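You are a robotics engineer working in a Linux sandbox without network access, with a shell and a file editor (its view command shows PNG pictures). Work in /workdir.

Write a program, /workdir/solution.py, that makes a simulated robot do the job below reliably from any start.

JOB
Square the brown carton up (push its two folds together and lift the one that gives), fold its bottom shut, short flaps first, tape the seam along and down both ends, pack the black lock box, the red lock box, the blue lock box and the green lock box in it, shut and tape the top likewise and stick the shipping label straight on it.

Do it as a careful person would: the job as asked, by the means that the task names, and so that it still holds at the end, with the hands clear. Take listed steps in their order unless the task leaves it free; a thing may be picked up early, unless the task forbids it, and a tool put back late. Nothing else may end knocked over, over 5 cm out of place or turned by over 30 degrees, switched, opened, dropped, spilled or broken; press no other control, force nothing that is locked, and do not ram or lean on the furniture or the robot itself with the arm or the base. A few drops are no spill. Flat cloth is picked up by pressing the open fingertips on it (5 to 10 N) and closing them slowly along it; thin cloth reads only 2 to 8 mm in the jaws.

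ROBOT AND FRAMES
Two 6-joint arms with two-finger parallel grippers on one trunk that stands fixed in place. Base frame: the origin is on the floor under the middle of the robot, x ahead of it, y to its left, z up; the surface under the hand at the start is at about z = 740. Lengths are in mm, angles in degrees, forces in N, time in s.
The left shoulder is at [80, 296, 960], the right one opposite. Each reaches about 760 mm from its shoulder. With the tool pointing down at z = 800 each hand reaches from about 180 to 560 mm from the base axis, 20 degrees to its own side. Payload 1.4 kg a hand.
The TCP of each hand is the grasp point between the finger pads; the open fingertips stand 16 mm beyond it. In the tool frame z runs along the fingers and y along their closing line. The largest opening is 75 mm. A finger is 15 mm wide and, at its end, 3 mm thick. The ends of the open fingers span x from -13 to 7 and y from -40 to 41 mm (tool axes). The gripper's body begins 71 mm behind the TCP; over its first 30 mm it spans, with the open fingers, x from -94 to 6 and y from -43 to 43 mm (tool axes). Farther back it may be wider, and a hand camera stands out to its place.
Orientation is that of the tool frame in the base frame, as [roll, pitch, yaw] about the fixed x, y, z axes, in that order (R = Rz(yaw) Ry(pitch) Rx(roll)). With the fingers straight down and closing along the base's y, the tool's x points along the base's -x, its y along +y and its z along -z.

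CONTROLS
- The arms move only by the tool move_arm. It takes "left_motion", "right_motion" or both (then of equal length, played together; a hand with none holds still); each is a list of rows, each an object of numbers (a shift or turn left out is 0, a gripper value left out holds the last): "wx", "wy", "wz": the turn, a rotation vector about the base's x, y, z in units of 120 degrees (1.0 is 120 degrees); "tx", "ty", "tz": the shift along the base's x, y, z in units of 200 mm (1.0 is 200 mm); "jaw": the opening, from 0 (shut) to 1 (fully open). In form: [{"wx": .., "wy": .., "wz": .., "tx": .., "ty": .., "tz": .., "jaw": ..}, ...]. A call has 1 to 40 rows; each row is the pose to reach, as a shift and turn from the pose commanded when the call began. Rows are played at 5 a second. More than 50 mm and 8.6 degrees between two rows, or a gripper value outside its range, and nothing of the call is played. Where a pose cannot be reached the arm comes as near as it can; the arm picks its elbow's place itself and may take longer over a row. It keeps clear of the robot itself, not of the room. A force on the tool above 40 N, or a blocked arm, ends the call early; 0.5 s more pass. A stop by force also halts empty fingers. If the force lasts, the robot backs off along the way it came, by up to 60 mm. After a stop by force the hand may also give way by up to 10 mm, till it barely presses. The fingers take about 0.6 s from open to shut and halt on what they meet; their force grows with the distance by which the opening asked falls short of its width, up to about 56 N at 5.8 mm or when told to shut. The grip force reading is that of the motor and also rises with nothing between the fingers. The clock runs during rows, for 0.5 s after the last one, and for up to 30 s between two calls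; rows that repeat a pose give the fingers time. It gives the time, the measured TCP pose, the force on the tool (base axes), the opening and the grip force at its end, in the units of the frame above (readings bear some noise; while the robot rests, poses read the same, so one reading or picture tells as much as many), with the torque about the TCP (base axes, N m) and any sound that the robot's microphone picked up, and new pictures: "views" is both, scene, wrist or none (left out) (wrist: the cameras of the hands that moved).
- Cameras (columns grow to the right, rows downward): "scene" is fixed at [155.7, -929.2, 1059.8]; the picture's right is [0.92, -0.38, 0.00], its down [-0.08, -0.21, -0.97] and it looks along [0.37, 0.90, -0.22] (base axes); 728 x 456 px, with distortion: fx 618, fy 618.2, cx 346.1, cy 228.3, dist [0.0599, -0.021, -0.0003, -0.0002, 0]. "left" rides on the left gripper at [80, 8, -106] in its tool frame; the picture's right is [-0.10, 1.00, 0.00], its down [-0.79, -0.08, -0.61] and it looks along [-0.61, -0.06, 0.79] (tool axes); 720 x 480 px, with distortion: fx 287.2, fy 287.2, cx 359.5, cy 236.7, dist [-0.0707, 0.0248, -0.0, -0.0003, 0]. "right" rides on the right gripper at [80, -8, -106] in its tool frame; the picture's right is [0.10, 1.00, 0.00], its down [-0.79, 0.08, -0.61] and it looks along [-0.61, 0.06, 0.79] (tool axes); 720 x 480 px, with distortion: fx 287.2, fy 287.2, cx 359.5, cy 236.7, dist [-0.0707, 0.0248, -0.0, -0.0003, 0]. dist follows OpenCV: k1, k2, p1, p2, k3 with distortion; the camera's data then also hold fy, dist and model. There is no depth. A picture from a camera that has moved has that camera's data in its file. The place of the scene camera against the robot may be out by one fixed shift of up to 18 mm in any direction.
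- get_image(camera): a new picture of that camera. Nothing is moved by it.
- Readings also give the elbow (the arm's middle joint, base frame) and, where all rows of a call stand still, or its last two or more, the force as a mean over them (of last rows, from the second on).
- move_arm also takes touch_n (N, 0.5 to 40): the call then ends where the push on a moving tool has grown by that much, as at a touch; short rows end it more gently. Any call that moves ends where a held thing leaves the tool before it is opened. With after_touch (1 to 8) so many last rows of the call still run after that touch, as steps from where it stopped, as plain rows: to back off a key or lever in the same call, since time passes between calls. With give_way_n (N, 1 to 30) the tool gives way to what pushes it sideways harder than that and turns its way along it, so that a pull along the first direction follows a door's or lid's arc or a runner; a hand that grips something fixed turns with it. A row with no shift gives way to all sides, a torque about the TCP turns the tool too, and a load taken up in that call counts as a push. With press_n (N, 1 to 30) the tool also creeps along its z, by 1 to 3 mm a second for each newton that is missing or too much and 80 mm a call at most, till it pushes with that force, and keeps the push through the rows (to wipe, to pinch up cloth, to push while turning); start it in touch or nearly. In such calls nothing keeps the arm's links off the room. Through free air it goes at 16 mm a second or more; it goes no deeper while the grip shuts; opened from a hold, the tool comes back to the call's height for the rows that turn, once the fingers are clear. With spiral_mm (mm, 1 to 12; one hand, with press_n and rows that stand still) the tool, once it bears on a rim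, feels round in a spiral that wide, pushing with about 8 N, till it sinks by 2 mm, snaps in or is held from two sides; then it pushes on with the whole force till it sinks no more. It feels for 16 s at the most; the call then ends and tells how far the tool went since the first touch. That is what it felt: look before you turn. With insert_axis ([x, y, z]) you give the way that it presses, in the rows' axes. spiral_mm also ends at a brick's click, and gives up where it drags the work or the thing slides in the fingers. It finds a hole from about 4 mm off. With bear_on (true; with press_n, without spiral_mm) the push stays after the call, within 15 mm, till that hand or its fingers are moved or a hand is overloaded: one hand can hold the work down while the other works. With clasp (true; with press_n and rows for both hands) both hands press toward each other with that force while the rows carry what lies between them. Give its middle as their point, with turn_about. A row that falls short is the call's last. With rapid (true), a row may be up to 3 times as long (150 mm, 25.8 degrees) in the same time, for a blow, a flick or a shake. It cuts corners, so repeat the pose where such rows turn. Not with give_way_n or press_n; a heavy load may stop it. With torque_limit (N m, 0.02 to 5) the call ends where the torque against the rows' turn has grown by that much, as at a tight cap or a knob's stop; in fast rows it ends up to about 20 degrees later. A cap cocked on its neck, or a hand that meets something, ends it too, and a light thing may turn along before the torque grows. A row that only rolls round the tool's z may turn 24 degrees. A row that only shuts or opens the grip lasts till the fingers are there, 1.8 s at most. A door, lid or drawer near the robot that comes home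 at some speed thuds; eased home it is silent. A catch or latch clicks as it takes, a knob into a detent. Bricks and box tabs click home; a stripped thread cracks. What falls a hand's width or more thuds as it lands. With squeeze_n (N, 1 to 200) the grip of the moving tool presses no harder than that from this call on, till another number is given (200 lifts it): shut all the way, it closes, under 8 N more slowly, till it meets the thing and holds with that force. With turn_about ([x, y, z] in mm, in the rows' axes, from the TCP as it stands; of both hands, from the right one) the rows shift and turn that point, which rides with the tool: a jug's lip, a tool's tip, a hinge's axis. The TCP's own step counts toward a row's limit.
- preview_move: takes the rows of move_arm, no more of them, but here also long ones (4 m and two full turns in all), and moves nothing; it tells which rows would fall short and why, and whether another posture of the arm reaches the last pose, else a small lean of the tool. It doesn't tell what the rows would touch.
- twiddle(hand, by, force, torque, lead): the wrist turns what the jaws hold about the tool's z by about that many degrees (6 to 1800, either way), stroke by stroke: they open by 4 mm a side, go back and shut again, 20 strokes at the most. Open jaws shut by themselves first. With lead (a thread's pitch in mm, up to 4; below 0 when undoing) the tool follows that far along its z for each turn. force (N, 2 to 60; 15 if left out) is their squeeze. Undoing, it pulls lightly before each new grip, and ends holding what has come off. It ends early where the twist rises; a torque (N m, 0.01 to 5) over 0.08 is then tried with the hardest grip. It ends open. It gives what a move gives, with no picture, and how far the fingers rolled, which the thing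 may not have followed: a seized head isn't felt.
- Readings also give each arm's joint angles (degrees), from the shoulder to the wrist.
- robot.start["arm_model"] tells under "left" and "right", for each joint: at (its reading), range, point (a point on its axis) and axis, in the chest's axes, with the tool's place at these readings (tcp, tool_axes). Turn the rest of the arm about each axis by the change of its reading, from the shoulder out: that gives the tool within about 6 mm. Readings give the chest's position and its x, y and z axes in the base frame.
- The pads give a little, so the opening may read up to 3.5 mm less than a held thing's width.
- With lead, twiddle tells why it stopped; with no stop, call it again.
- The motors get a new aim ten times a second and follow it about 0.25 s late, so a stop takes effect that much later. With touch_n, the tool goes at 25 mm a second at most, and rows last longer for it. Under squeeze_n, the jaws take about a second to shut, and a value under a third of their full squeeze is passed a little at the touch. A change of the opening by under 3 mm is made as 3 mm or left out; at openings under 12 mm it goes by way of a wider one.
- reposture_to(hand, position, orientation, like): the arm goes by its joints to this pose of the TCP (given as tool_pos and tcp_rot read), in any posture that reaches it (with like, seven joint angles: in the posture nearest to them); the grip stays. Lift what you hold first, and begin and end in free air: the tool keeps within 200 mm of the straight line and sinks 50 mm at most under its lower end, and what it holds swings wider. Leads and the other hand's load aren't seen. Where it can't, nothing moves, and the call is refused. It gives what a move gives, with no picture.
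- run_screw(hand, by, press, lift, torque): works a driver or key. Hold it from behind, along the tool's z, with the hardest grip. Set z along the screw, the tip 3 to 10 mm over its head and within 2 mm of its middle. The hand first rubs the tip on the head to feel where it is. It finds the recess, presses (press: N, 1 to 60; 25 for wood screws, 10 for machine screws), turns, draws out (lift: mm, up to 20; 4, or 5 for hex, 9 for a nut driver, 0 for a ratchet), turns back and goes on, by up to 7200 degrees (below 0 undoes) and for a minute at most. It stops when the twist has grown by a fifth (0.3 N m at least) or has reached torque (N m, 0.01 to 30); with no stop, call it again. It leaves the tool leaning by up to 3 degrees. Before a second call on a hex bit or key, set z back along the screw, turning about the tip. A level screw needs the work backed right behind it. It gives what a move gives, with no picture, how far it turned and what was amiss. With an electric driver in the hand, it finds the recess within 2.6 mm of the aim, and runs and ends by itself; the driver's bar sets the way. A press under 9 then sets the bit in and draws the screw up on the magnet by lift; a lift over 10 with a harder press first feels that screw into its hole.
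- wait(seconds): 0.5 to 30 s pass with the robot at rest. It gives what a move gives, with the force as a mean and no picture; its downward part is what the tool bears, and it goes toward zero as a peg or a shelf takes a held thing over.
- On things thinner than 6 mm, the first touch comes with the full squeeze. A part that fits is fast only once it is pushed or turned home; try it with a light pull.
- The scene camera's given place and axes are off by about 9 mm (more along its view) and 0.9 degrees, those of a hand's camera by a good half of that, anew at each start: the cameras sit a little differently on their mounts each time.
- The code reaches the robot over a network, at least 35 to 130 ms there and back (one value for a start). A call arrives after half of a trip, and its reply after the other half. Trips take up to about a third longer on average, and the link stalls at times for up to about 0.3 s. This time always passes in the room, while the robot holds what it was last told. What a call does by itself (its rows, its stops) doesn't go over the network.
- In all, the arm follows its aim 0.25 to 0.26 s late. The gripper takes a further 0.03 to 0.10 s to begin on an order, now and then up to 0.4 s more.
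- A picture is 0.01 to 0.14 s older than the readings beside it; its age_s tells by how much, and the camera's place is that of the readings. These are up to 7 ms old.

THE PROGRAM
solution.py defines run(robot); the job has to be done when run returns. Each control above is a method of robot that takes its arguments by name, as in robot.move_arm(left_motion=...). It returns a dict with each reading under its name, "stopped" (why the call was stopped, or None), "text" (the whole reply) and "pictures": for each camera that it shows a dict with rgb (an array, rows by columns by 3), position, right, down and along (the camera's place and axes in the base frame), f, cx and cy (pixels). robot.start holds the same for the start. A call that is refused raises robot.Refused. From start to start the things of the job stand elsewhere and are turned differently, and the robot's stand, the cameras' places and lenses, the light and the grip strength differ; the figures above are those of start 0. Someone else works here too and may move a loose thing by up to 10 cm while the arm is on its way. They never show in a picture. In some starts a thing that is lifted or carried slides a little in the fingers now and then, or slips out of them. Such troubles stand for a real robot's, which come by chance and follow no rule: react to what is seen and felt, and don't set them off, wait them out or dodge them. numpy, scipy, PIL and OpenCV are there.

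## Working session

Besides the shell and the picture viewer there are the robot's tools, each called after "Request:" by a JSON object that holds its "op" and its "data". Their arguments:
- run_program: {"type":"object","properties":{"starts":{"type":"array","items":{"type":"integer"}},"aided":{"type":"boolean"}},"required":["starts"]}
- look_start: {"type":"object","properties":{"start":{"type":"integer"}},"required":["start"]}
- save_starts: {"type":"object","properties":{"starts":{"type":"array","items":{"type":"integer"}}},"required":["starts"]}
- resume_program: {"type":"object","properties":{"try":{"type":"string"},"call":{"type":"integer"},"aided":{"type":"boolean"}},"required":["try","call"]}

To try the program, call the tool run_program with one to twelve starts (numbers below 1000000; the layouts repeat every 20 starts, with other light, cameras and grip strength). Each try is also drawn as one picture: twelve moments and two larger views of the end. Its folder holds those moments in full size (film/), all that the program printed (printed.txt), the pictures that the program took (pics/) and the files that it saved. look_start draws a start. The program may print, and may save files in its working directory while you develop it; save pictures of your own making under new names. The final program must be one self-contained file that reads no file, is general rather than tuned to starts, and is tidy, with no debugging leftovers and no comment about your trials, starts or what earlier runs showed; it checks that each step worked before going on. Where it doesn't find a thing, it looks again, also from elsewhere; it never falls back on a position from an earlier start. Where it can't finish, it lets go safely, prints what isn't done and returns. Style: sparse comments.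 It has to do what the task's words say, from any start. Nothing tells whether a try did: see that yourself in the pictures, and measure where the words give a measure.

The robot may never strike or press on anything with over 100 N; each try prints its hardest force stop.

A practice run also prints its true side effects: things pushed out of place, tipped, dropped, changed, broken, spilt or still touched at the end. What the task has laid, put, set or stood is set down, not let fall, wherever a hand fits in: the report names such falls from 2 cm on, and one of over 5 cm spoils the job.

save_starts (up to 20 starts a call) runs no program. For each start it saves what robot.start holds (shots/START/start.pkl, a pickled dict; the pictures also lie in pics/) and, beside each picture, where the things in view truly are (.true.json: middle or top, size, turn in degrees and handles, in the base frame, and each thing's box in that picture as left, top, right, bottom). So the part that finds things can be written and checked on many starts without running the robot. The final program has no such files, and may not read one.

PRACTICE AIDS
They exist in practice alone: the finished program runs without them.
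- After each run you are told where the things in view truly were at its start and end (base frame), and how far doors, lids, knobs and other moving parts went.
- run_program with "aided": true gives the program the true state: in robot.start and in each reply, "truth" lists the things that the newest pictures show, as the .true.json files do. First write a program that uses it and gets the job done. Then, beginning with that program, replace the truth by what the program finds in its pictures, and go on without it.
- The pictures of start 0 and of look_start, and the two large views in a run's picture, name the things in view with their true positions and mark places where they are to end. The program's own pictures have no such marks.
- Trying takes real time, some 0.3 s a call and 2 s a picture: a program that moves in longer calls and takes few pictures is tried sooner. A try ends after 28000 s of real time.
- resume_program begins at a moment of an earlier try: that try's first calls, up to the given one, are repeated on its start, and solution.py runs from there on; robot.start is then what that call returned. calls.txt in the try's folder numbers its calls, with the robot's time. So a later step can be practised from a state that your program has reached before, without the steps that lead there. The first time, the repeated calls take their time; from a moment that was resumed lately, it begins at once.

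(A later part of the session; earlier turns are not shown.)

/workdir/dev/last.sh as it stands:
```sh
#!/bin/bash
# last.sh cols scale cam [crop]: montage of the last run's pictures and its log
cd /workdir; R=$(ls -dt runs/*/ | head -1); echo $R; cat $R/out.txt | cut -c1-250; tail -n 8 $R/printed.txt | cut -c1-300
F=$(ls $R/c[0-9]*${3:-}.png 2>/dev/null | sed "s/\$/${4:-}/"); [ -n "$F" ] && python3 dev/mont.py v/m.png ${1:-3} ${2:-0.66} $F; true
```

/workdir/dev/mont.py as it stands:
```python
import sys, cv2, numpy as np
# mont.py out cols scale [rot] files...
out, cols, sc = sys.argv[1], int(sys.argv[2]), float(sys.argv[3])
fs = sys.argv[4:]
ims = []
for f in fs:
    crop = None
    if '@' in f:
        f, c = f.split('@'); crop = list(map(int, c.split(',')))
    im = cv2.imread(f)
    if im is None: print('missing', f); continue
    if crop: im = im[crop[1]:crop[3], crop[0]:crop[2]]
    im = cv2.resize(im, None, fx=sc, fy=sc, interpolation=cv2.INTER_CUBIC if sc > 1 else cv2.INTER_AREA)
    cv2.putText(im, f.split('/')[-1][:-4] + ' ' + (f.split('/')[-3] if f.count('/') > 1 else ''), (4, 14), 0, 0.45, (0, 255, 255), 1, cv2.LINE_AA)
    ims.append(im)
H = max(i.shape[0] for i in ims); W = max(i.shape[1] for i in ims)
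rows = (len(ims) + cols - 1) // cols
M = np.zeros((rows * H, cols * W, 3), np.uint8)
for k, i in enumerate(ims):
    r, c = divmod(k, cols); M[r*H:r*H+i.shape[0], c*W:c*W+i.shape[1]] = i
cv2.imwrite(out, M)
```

Request:
{"op": "resume_program", "data": {"try": "034_start0", "call": 34, "aided": true}}

```text
start 0: the program ran to its end; ended at 282 s after 33 calls; force stops 0; side effects: none; picture: runs/037_start0/film.png
truly, at the start (base frame, mm): brown carton middle [415.0, -91.0, 742.0], turned -110.0 degrees; black lock box middle [336.0, 121.0, 758.0], turned -149.0 degrees; brown carton inside top [378.0, -78.0, 818.0], turned -110.0 degrees; red lock box middle [314.0, 288.0, 758.0], turned 158.0 degrees; blue lock box middle [522.0, 112.0, 758.0], turned 165.0 degrees; green lock box middle [478.0, 234.0, 758.0], turned -9.0 degrees; shipping label middle [679.0, 115.0, 815.0], turned -83.0 degrees; brown carton front bottom flap middle [336.0, -63.0, 742.0], turned to 0.0 degrees (shut 90.0, open 0.0); brown carton left bottom flap middle [352.0, -31.0, 748.0], turned to 0.0 degrees (shut 90.0, open 0.0); brown carton back bottom flap middle [286.0, -204.0, 751.0], turned to 0.0 degrees (shut 90.0, open 0.0); brown carton left wall middle [427.0, -58.0, 748.0], turned to 2.0 degrees (shut 90.0, open 0.0); brown carton back wall middle [365.0, -232.0, 751.0], turned to 178.0 degrees (shut 90.0, open 0.0); brown carton right bottom flap middle [278.0, -239.0, 744.0], turned to -0.0 degrees (shut 90.0, open 0.0); brown carton right wall middle [353.0, -266.0, 744.0], turned to 2.0 degrees (shut 90.0, open 0.0); brown carton left top flap middle [502.0, -85.0, 748.0], turned to 0.0 degrees (shut 90.0, open 0.0); brown carton front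 top flap middle [494.0, -120.0, 742.0], turned to 0.0 degrees (shut 90.0, open 0.0)
truly, at the end (base frame, mm): brown carton middle [319.0, -81.0, 861.0], turned -126.0 degrees; black lock box middle [336.0, 121.0, 758.0], turned -149.0 degrees; red lock box middle [314.0, 288.0, 758.0], turned 158.0 degrees; blue lock box middle [522.0, 112.0, 758.0], turned 165.0 degrees; green lock box middle [478.0, 234.0, 758.0], turned -9.0 degrees; shipping label middle [679.0, 115.0, 815.0], turned -83.0 degrees; brown carton left bottom flap middle [422.0, -66.0, 916.0], turned to 70.3 degrees (shut 90.0, open 0.0); brown carton right bottom flap middle [335.0, -191.0, 915.0], turned to 71.7 degrees (shut 90.0, open 0.0); brown carton left wall middle [445.0, -38.0, 861.0], turned to 87.4 degrees (shut 90.0, open 0.0); brown carton right wall middle [313.0, -219.0, 861.0], turned to 87.4 degrees (shut 90.0, open 0.0); brown carton front bottom flap middle [318.0, -80.0, 945.0], turned to -1.5 degrees (shut 90.0, open 0.0); brown carton back bottom flap middle [440.0, -178.0, 945.0], turned to -2.8 degrees (shut 90.0, open 0.0); brown carton back wall middle [439.0, -176.0, 861.0], turned to 92.6 degrees (shut 90.0, open 0.0); brown carton left top flap middle [445.0, -38.0, 782.0], turned to -0.0 degrees (shut 90.0, open 0.0); brown carton right top flap middle [313.0, -219.0, 782.0], turned to -0.0 degrees (shut 90.0, open 0.0); brown carton front top flap middle [319.0, -81.0, 778.0], turned to 0.7 degrees (shut 90.0, open 0.0)
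truly, parts that move: brown carton front bottom flap turns from 90 (shut) to 0 (open) degrees: 0 at the start, -1.7 to 0.1 on the way, -1.5 at the end; brown carton left bottom flap turns from 90 (shut) to 0 (open) degrees: 0 at the start, 0 to 117.2 on the way, 70.3 at the end; brown carton back bottom flap turns from 90 (shut) to 0 (open) degrees: 0 at the start, -2.9 to 0 on the way, -2.8 at the end; brown carton left wall turns from 90 (shut) to 0 (open) degrees: 2 at the start, 2 to 87.5 on the way, 87.4 at the end; brown carton back wall turns from 90 (shut) to 0 (open) degrees: 178 at the start, 92.5 to 178 on the way, 92.6 at the end; brown carton right bottom flap turns from 90 (shut) to 0 (open) degrees: -0 at the start, -0 to 119.5 on the way, 71.7 at the end; brown carton right wall turns from 90 (shut) to 0 (open) degrees: 2 at the start, 2 to 87.5 on the way, 87.4 at the end; brown carton left top flap turns from 90 (shut) to 0 (open) degrees: 0 at the start, 0 to 0 on the way, -0 at the end
```

```bash
cd /workdir; dev/last.sh 2 0.8 | grep -E "held|free|later|FAIL|Err" | sed 's/K.*yaw//'
```

```text
     held 1  -36.7 bb=-3 lb=103 rb=112 rw=87
        free  -36.7 bb=-3 lb=58 rb=63 rw=87
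     held 4  -36.6 bb=-3 lb=115 rb=118 rw=88
        free  -36.7 bb=-3 lb=67 rb=70 rw=88
     held 10  -36.8 bb=-3 lb=113 rb=116 rw=87
        free  -36.8 bb=-3 lb=67 rb=70 rw=87
     held 15  -36.8 bb=-3 lb=112 rb=118 rw=87
        free  -36.8 bb=-3 lb=67 rb=70 rw=87
     held 30  -36.9 bb=-3 lb=114 rb=120 rw=87
        free  -36.9 bb=-3 lb=68 rb=72 rw=87
     held 30  -36.8 bb=-3 lb=117 rb=119 rw=87
        free  -36.6 bb=-3 lb=70 rb=72 rw=87
        later  -36.6 bb=-3 lb=70 rb=72 rw=87
```

```bash
cd /workdir; ls; ls dev; wc -l dev/*.py; cat dev/core.py
```

```text
__pycache__
dev
pics
runs
shots
solution.py
start0
v
bound.pkl
build.sh
cal0.pkl
cal1.pkl
cal11.pkl
camerr.py
chk.py
chk2.py
core.py
core_old.py
dry.py
e1.py
e10.py
e11.py
e12.py
e13.py
e14.py
e15.py
e16.py
e17.py
e2.py
e3.py
e4.py
e5.py
e6.py
e7.py
e8.py
e9.py
e_cal.py
fit1.py
fr.py
job.py
job_clasp_old.py
kin0.py
kp.py
last.sh
lay.py
lib.py
mont.py
motion.py
motion_old.py
pick_cal.py
pv.py
pv2.py
pv3.py
r1.py
r2.py
r3.py
rig.py
rig0.py
sfm.py
space.py
t_ik.py
t_sp.py
t_sp2.py
vision.py
    30 dev/camerr.py
    11 dev/chk.py
    17 dev/chk2.py
   189 dev/core.py
   166 dev/core_old.py
    35 dev/dry.py
    18 dev/e1.py
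    12 dev/e10.py
    29 dev/e11.py
    28 dev/e12.py
    11 dev/e13.py
    24 dev/e14.py
    18 dev/e15.py
    21 dev/e16.py
    18 dev/e17.py
    26 dev/e2.py
    19 dev/e3.py
    25 dev/e4.py
    19 dev/e5.py
    36 dev/e6.py
    19 dev/e7.py
    27 dev/e8.py
    24 dev/e9.py
    26 dev/e_cal.py
    55 dev/fit1.py
    18 dev/fr.py
   225 dev/job.py
    34 dev/job_clasp_old.py
    19 dev/kin0.py
    15 dev/kp.py
    23 dev/lay.py
    62 dev/lib.py
    21 dev/mont.py
   238 dev/motion.py
   167 dev/motion_old.py
    11 dev/pick_cal.py
    13 dev/pv.py
    27 dev/pv2.py
    28 dev/pv3.py
    15 dev/r1.py
    22 dev/r2.py
    22 dev/r3.py
   149 dev/rig.py
   170 dev/rig0.py
    84 dev/sfm.py
    50 dev/space.py
    23 dev/t_ik.py
    14 dev/t_sp.py
    22 dev/t_sp2.py
   193 dev/vision.py
  2568 total
import numpy as np
import cv2
from scipy.optimize import least_squares
from scipy.spatial.transform import Rotation

HANDS = ('left', 'right')
X, Y, Z = np.eye(3)
norm = np.linalg.norm


def unit(v):
    return np.asarray(v, float) / norm(v, axis=-1, keepdims=True)


def turn(axis, deg=None):
    v = np.asarray(axis, float) if deg is None else unit(axis) * np.asarray(deg, float)[..., None]
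    return Rotation.from_rotvec(v.reshape(-1, 3), degrees=True).as_matrix().reshape(v.shape + (3,))


def rotvec(R):
    return Rotation.from_matrix(R.reshape(-1, 3, 3)).as_rotvec(degrees=True).reshape(R.shape[:-1])


def pose(p=(0, 0, 0), R=np.eye(3)):
    p = np.asarray(p, float)
    T = np.zeros(np.broadcast_shapes(p.shape[:-1], R.shape[:-2]) + (4, 4))
    T[..., :3, :3], T[..., :3, 3], T[..., 3, 3] = R, p, 1
    return T


def inv(T):
    R = T[..., :3, :3].swapaxes(-1, -2)
    return pose(-(R @ T[..., :3, 3:])[..., 0], R)


def apply(T, pts):
    pts = np.asarray(pts, float)
    if T.ndim == 2:
        return pts @ T[:3, :3].T + T[:3, 3]
    return (T[..., :3, :3] @ pts[..., None])[..., 0] + T[..., :3, 3]


def shifted(T, d):
    return pose(T[..., :3, 3] + d, T[..., :3, :3])


def blend(A, B, a):
    a = np.asarray(a, float)[..., None]
    return pose(A[:3, 3] * (1 - a) + B[:3, 3] * a, turn(a * rotvec(B[:3, :3] @ A[:3, :3].T)) @ A[:3, :3])


def apart(A, B):
    cos = ((A[..., :3, :3] * B[..., :3, :3]).sum((-1, -2)) - 1) / 2
    return norm(A[..., :3, 3] - B[..., :3, 3], axis=-1), np.degrees(np.arccos(np.clip(cos, -1, 1)))


def axes(z, x=None, y=None):
    z = unit(z)
    if x is not None:
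        y = np.cross(z, x)
    x = unit(np.cross(y, z))
    return np.c_[x, np.cross(z, x), z]


def heading(deg):
    return np.array([np.cos(np.radians(deg)), np.sin(np.radians(deg)), 0.])


def bearing(v):
    return np.degrees(np.arctan2(v[1], v[0]))


def wrap(deg, period=360.):
    return (deg + period / 2) % period - period / 2


def combinations(*values):
    return [a.ravel() for a in np.meshgrid(*values, indexing='ij')]


DOWN = axes(-Z, x=-X)
LOW = np.array([-148., -88, 2, -88, 2, -118])
HIGH = np.array([173., 118, 175, 88, 178, 118])
SIDE = {'left': 1., 'right': -1.}
WRIST_TO_TCP = np.array([44., 0., 166.3])


def hinge(p, k, deg):
    T = np.zeros(np.shape(deg) + (4, 4))
    i, j = (k + 1) % 3, (k + 2) % 3
    T[..., i, i] = T[..., j, j] = np.cos(np.radians(deg))
    T[..., j, i] = np.sin(np.radians(deg))
    T[..., i, j] = -T[..., j, i]
    T[..., k, k], T[..., :3, 3], T[..., 3, 3] = 1, p, 1
    return T


FLANGE = pose(R=turn(Y, 90)) @ pose(WRIST_TO_TCP)


def chain(hand, q):
    """The frames of an arm's six links and of its tool."""
    s, q = SIDE[hand], np.moveaxis(q, -1, 0)
    out = [hinge([60, 300 * s, 960], 2, -s * q[0])]
    for joint in (([20, 0, 0], 1, q[1]), ([0, 0, 264], 1, q[2] - 90), ([245, 0, 60], 1, q[3]),
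                  ([74, 0, 0], 2, s * (q[4] - 90)), ([0, 0, 0], 0, -s * q[5])):
        out.append(out[-1] @ hinge(*joint))
    return out + [out[-1] @ FLANGE]


def fk(hand, q):
    return chain(hand, q)[-1]


def ik(hand, T):
    """Joint angles for a tool pose, and by how much (mm) the arm could still stretch."""
    s = SIDE[hand]
    x, y, z = np.moveaxis(apply(T, -WRIST_TO_TCP) - [60, 300 * s, 960], -1, 0)
    yaw = np.arctan2(y, x)
    L = hinge(0, 2, -np.degrees(yaw)) @ T
    side = np.arcsin(np.clip(L[..., 1, 2], -1, 1))
    pitch = np.arctan2(-L[..., 2, 2], L[..., 0, 2])
    roll = np.arctan2(L[..., 1, 0], L[..., 1, 1])
    r, z = np.hypot(x, y) - 20 - 74 * np.cos(pitch), z + 74 * np.sin(pitch)
    d, fore = np.hypot(r, z), np.hypot(245, 60)
    spare = 264 + fore - d
    d = np.clip(d, 20, 264 + fore)
    q1 = np.arctan2(r, z) - np.arccos(np.clip((264 ** 2 + d * d - fore ** 2) / (528 * d), -1, 1))
    q2 = np.arccos(np.clip((d * d - 264 ** 2 - fore ** 2) / (528 * fore), -1, 1)) + np.arctan2(60, 245)
    q = np.degrees(np.stack([-s * yaw, q1, q2, wrap(pitch - q1 - q2 + np.pi / 2, 2 * np.pi), np.pi / 2 + s * side, -s * roll], -1))
    return q, spare


LINK_MASSES = ((1, [0, 0, 132], 1.47), (2, [122, 0, 50], .98), (3, [50, 0, 20], .47), (4, [20, 0, 0], .4),
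               (5, [90, 0, 0], .5), (6, [80, 0, -106], .08))


def joint_axes(hand, frames):
    s = SIDE[hand]
    local = (-s * Z, Y, Y, Y, s * Z, -s * X)
    return np.stack([T[..., :3, :3] @ a for T, a in zip(frames, local)], -2), np.stack([T[..., :3, 3] for T in frames[:6]], -2)


def weight_torques(hand, q, load=None):
    frames = chain(hand, q)
    A, O = joint_axes(hand, frames)
    tau = 0
    for link, centre, mass in LINK_MASSES + ((load,) if load else ()):
        r = apply(frames[link], centre)[..., None, :] - O
        tau = tau + 9.81e-3 * mass * (A[..., 1] * r[..., 0] - A[..., 0] * r[..., 1]) * (np.arange(6) <= link)
    return tau


class ArmModel:
    """Maps motor readings to true poses: joint offsets (6), camera mount (6), joint give per N m (6), base (6)."""
    MEAN = np.array([0.] * 12 + [0, .05, .05, .5, .9, 1.] + [0, -.9, 0, 0, 0, 0])
    SPREAD = np.array([3, 2, 2, 4, 3, 6] + [.5] * 3 + [3.5] * 3 + [1e-3, .04, .08, .3, .4, .3] + [.5, .5, 1e-3] + [30.] * 3)

    def __init__(self, hand):
        self.hand = hand
        self.par = self.MEAN.copy()
        self.load = None

    def base(self):
        foot = pose([60, 300 * SIDE[self.hand], 960])
        return foot @ pose(self.par[21:], turn(self.par[18:21])) @ inv(foot)

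    def error(self, q):
        return self.par[:6] + self.par[12:18] * weight_torques(self.hand, q, self.load)

    def placed(self, q):
        return self.base() @ fk(self.hand, q + self.error(q))

    def true(self, read):
        return self.placed(ik(self.hand, read)[0])

    def joints(self, true):
        q = ik(self.hand, inv(self.base()) @ true)[0]
        return q - self.error(q - self.par[:6])

    def room(self, true):
        """Degrees left to the nearest joint limit; negative where the pose is out of reach."""
        q, spare = ik(self.hand, inv(self.base()) @ true)
        q = q - self.par[:6]
        return np.min([(q - LOW).min(-1), (HIGH - q).min(-1), np.where(spare < 0, spare - 8, 99), q[..., 2] - 22], 0)

    def camera(self, read, told):
        mount = inv(read) @ told
        return self.true(read) @ mount @ pose(self.par[9:12], turn(self.par[6:9]))
```

```bash
cd /workdir; cat dev/space.py dev/motion.py
```

```text
def finger_balls(width):
    rows = ((14, 2, 4.5, -4), (7, 2.5, 4, -11), (0, 3, 3.5, -17), (-10, 4.5, 2, -26), (-21, 6, .5, -35), (-39, 10, -3, -58), (-56, 12, -5, -88))
    return np.array([[x, s * (width / 2 + r), z, r] for z, r, a, b in rows for x in np.linspace(a, b, int((a - b) / (r + 9)) + 2) for s in (1, -1)])


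def hand_balls(hand, width):
    """Spheres (x, y, z, radius) that cover the gripper and its camera, in the tool frame."""
    rail = [[x, y, -76, 11] for x in np.linspace(-84, -4, 5) for y in (-33, -11, 11, 33)]
    motor = [[-44, 0, z, 30] for z in (-112, -138, -166)] + [[-84, 0, -96, 14]]
    camera = [[x, 4 * SIDE[hand], -118, 7] for x in (-5, 15, 35, 55)] + [[88, 8 * SIDE[hand], -116, 21]]
    return np.r_[finger_balls(width), rail, motor, camera]


LINK_BALLS = ((1, [[0, 0, z, 42] for z in (70, 135, 200, 264)]), (2, [[x, 0, 63, 41] for x in (50, 100, 150, 200, 240)]),
              (3, [[0, 0, 0, 42], [30, 0, 35, 39], [58, 0, 63, 39], [74, 0, 35, 30], [74, 0, 75, 30]]))


def balls(hand, T, on_tool):
    frames = chain(hand, ik(hand, T)[0])[:6] + [T]
    parts = [(frames[link][..., None, :, :], np.array(b, float)) for link, b in LINK_BALLS + ((6, on_tool),)]
    return np.concatenate([apply(F, b[:, :3]) for F, b in parts], -2), np.concatenate([b[:, 3] for F, b in parts])


def guarded(P, r):
    """The robot's own guard takes the links to be thicker than they are."""
    return P, r + 18 * (np.arange(len(r)) < 14)


def block(T, lo, hi):
    lo, hi = np.array(lo, float), np.array(hi, float)
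    return T @ pose((lo + hi) / 2), (hi - lo) / 2


def block_gap(P, r, frame, half):
    d = np.abs(apply(inv(frame), P)) - half
    return (norm(np.maximum(d, 0), axis=-1) + np.minimum(d.max(-1), 0) - r).min(-1)


def ball_gap(P, r, Q, s):
    d = (P * P).sum(-1)[..., None] + (Q * Q).sum(-1)[..., None, :] - 2 * P @ Q.swapaxes(-1, -2)
    return (np.sqrt(np.maximum(d, 0)) - r[:, None] - s).min((-1, -2))


FURNITURE = {'table': block(pose(), [-500, -1500, 0], [1500, 1500, TABLE]),
             'platform': block(pose(), [-200, -420, 0], [145, 420, 905]),
             'trunk': block(pose(), [-200, -200, 900], [30, 200, 1500]),
             'left foot': block(pose([60, 300, 900]), [-55, -55, 0], [55, 55, 100]),
             'right foot': block(pose([60, -300, 900]), [-55, -55, 0], [55, 55, 100])}


STIFFNESS = np.array([80., 80, 80, 10, 10, 10])
STICTION = np.array([.25, .7, .6, .65, .6, .45])
TIP = np.array([-1.5, 0, 16.5])


class Failed(Exception):
    pass


class Stopped(Failed):
    pass


def facing(yaw=0, tilt=0, side=0, roll=0):
    """Tool axes: fingers down, tilted forward, swung to the left, rolled, and all that turned about the vertical."""
    return turn(Z, yaw) @ turn(X, side) @ turn(-Y, tilt) @ DOWN @ turn(Z, roll)


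def tip_at(p, R, point=TIP):
    return pose(p, R) @ pose(-np.asarray(point, float))


class Arm(ArmModel):
    """An arm's wanted joints, with the leads that make up for joint friction and for the force to be exerted."""

    def __init__(self, hand, read):
        super().__init__(hand)
        self.read = self.aim = read
        self.q = ik(hand, read)[0]
        self.lead, self.push, self.point = np.zeros(6), np.zeros(3), TIP
        self.width, self.held = 75., np.zeros((0, 4))

    @property
    def now(self):
        q = ik(self.hand, self.read)[0]
        return self.placed(q - self.par[12:18] * (self.lever(q) @ self.push))

    @property
    def goal(self):
        return self.placed(self.q)

    @property
    def tip(self):
        return apply(self.now, self.point)

    def balls(self, T, width=None):
        return balls(self.hand, T, np.r_[hand_balls(self.hand, self.width if width is None else width), self.held])

    def lever(self, q):
        frames = chain(self.hand, q)
        A, O = joint_axes(self.hand, frames)
        return np.cross(A, apply(frames[6], self.point) - O) / 1000

    def borne(self, q):
        return weight_torques(self.hand, q) - weight_torques(self.hand, q, self.load) if self.load else 0

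    def step(self, q, push):
        self.lead = np.clip(self.lead + 2 * (q - self.q), -.8 * STICTION, .8 * STICTION)
        self.q, self.push = q, push
        torque = self.lever(q) @ push
        ahead = np.degrees((torque + self.borne(q)) / STIFFNESS) + self.par[12:18] * torque
        return fk(self.hand, np.clip(q + self.lead + ahead, LOW, HIGH))

    def exerted(self):
        """The force on the surroundings, from how far the joints trail their aim."""
        q = ik(self.hand, self.read)[0]
        torque = STIFFNESS * np.radians(ik(self.hand, self.aim)[0] - q - self.lead) - self.borne(q)
        w = 1 / (STIFFNESS * np.radians(STICTION))
        return np.linalg.lstsq(self.lever(q) * w[:, None], torque * w, rcond=None)[0]

    def rest(self):
        self.aim, self.q = self.read, ik(self.hand, self.read)[0]
        self.lead, self.push = np.zeros(6), np.zeros(3)

    def within_reach(self, T):
        room = self.room(T)
        if room.min() < 0:
            raise Failed(f'the {self.hand} hand cannot reach {T[room.argmin(), :3, 3].round()}')
        return self.joints(T)


class Body:
    """Both arms, moved in the true base frame."""

    def __init__(self, robot):
        self.robot, self.reply = robot, robot.start
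        self.arms = {h: Arm(h, self.reading(h)) for h in HANDS}
        self.left, self.right = self.arms['left'], self.arms['right']
        self.blocks = dict(FURNITURE)

    def reading(self, h):
        return pose(self.reply[h + '_tool_pos'], Rotation.from_euler('xyz', self.reply[h + '_tcp_rot'], degrees=True).as_matrix())

    def take(self, reply):
        self.reply = reply
        for h, arm in self.arms.items():
            arm.read, arm.width = self.reading(h), reply[h + '_gripper_width']

    def view(self, h):
        arm = self.arms[h]
        view = View(self.reply['pictures'][h], h, arm.read, arm.width)
        view.T = arm.camera(view.read, view.told)
        return view

    def other(self, h):
        return self.right if h == 'left' else self.left

    def arm_gap(self, left, right, widths=(None, None)):
        """Room between the arms, both as they truly stand and as the robot's own guard reckons."""
        pairs = list(zip((self.left, self.right), (left, right), widths))
        true = [arm.balls(T, w) for arm, T, w in pairs]
        read = [arm.balls(fk(arm.hand, arm.joints(T)), w) for arm, T, w in pairs]
        return np.minimum(ball_gap(*true[0], *true[1]), ball_gap(*guarded(*read[0]), *guarded(*read[1])) - 10)

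    def clearance(self, h, T, skip=(), width=None, alone=False):
        P, r = self.arms[h].balls(T, width)
        gaps = [block_gap(P[..., 4:, :], r[4:], *b) for name, b in self.blocks.items() if not name.startswith(skip)]
        gaps.append(ball_gap(P[..., :4, :], r[:4], P[..., 9:, :], r[9:]) + 10)
        if not alone:
            gaps.append(ball_gap(*guarded(P, r), *guarded(*self.other(h).balls(self.other(h).goal))) - 15)
        return np.min(gaps, 0)

    def play(self, paths, jaw=None, push=None, hold=0, views=None, **options):
        n = max(len(p) for p in paths.values())
        aims = {}
        for h, path in paths.items():
            arm = self.arms[h]
            before, after = arm.push, np.asarray((push or {}).get(h, arm.push), float)
            aims[h] = [arm.step(path[min(i, len(path) - 1)], before + (after - before) * min(1, (i + 1) / n)) for i in range(n + hold)]
        rows, last = [], {h: self.arms[h].aim for h in paths}
        for i in range(n + hold):
            parts = int(max(max(np.array(apart(last[h], aims[h][i])) / [49, 8.4]) for h in paths)) + 1
            rows += [{h: blend(last[h], aims[h][i], (k + 1) / parts) for h in paths} for k in range(parts)]
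            last = rows[-1]
        for k in range(0, len(rows), 40):
            args = dict(options, views=views) if views and k + 40 >= len(rows) else dict(options)
            for h in paths:
                arm, args[h + '_motion'] = self.arms[h], []
                A = arm.aim
                for row in rows[k:k + 40]:
                    arm.aim = T = row[h]
                    v = np.r_[rotvec(T[:3, :3] @ A[:3, :3].T) / 120, (T[:3, 3] - A[:3, 3]) / 200]
                    args[h + '_motion'].append(dict(zip(('wx', 'wy', 'wz', 'tx', 'ty', 'tz'), map(float, v))))
                    if h in (jaw or {}):
                        args[h + '_motion'][-1]['jaw'] = float(np.clip(jaw[h] / 75, 0, 1))
            self.take(self.robot.move_arm(**args))
            if self.reply['stopped'] or any('out of reach' in key for key in self.reply):
                for h in paths:
                    self.arms[h].rest()
                raise Stopped(self.reply['stopped'] or 'an arm fell short of its aim')

    def go(self, left=None, right=None, speed=150., spin=38., **options):
        """Straight moves through the given poses; two hands keep step with each other."""
        goals = {h: np.concatenate([[self.arms[h].goal], np.reshape(g, (-1, 4, 4))]) for h, g in zip(HANDS, (left, right)) if g is not None}
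        steps = [apart(g[:-1], g[1:]) for g in goals.values()]
        times = np.r_[0, np.cumsum(np.max([np.maximum(d / speed, a / spin) for d, a in steps], 0) + 1e-4)]
        at = np.interp(np.linspace(0, times[-1], int(5 * times[-1]) + 2)[1:], times, np.arange(len(times)))
        index = np.minimum(at.astype(int), len(times) - 2)
        return self.play({h: self.arms[h].within_reach(np.array([blend(g[i], g[i + 1], a - i) for i, a in zip(index, at)]))
                          for h, g in goals.items()}, **options)

    def stay(self, *hands, **options):
        return self.play({h: [self.arms[h].q] for h in hands}, **options)

    def between(self, h, a, b, speed=230., spin=40.):
        T = fk(h, np.linspace(a, b, 11))
        d, turned = apart(T[:-1], T[1:])
        return np.linspace(a, b, int(50 * max(d.max() / speed, turned.max() / spin)) + 2)[1:]

    def route(self, h, goal, skip=(), width=None):
        for margin in (22, 12, 5):
            path = self.search(h, goal, skip, width, margin)
            if path is not None:
                return path
        raise Failed(f'no free way for the {h} hand to {goal[:3, 3].round()}')

    def search(self, h, goal, skip, width, margin):
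        """The shortest free way in joint space over at most two out of many random stops."""
        arm, rng = self.arms[h], np.random.default_rng(margin)
        ends = np.array([arm.goal, goal])
        a, b = arm.q, arm.within_reach(ends[1:])[0]
        clear = lambda q: self.clearance(h, arm.placed(q), skip, width)
        need = min(margin, clear(np.array([a, b])).min() - 3)
        if clear(self.between(h, a, b, 80, 20)).min() >= need:
            return self.between(h, a, b)

        def passable(A, B):
            A, B = np.broadcast_arrays(A, B)
            ok = np.ones(len(A), bool)
            for t in (8, 1, 15, 4, 12, 2, 6, 10, 14, 3, 5, 7, 9, 11, 13):
                if ok.any():
                    ok[ok] = clear(A[ok] + (B - A)[ok] * t / 16) >= need
            return ok

        T = blend(*ends, np.clip(rng.uniform(-.6, 1.6, 240), 0, 1))
        shift = rng.uniform(0, 160, (240, 1)) * Z - rng.uniform(0, 70, (240, 1)) * T[:, :3, 2] + rng.normal(0, 35, (240, 3))
        T = pose(T[:, :3, 3] + shift, turn(rng.normal(0, 8, (240, 3))) @ T[:, :3, :3])
        loose = a + (b - a) * rng.random((120, 1)) + rng.normal(0, 1, (120, 6)) * rng.uniform(5, 35, (120, 1))
        stops = np.r_[arm.joints(T[arm.room(T) > 0]), loose[((loose > LOW + 5) & (loose < HIGH - 8)).all(1) & (loose[:, 2] > 25)]]
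        stops = stops[clear(stops) > need]
        A, B = np.r_[[a], stops[passable(a, stops)]], np.r_[[b], stops[passable(b, stops)]]
        far = lambda d: norm(d * [2, 2, 1.5, 1, 1, .7], axis=-1)
        order = np.argsort((far(A - a)[:, None] + far(A[:, None] - B) + far(B - b)).ravel())
        for part in (order[:80], order[80:1600:12], rng.permutation(order)[:200]):
            i, j = np.divmod(part, len(B))
            ok = passable(A[i], B[j])
            for p, q in zip(A[i[ok]], B[j[ok]]):
                legs = [leg for leg in ((a, p), (p, q), (q, b)) if far(leg[0] - leg[1]) > 0]
                if all(clear(self.between(h, *leg, 80, 20)).min() >= need - 2 for leg in legs):
                    return np.concatenate([self.between(h, *leg) for leg in legs])
        return None

    def travel(self, left=None, right=None, skip=(), **options):
        """Free moves round all known things; both hands at once where their ways stay apart."""
        goals = {h: g for h, g in zip(HANDS, (left, right)) if g is not None}
        widths = {h: max(self.arms[h].width, options.get('jaw', {}).get(h, 0)) for h in goals}
        if len(goals) == 1:
            return self.play({h: self.route(h, g, skip, widths[h]) for h, g in goals.items()}, **options)
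        first = max(HANDS, key=lambda h: self.clearance(h, goals[h], skip))
        second, arm = self.other(first).hand, self.arms[first]
        paths, q = {first: self.route(first, goals[first], skip, widths[first])}, arm.q
        try:
            arm.q = paths[first][-1]
            paths[second] = self.route(second, goals[second], skip, widths[second])
        finally:
            arm.q = q
        for delay in range(0, len(paths[first]) + 4, 4):
            both = {first: paths[first], second: np.r_[np.tile(self.arms[second].q, (delay, 1)), paths[second]]}
            rows = np.arange(max(map(len, both.values())))
            gap = self.arm_gap(*[self.arms[h].placed(both[h][np.minimum(rows, len(both[h]) - 1)]) for h in HANDS])
            if gap.min() >= min(25, gap[0], gap[-1]) - 2:
                break
        return self.play(both, **options)

    def park(self, *hands, **options):
        self.travel(**{h: pose([240, 330 * SIDE[h], 990], facing(0, 15)) for h in hands}, **options)
```

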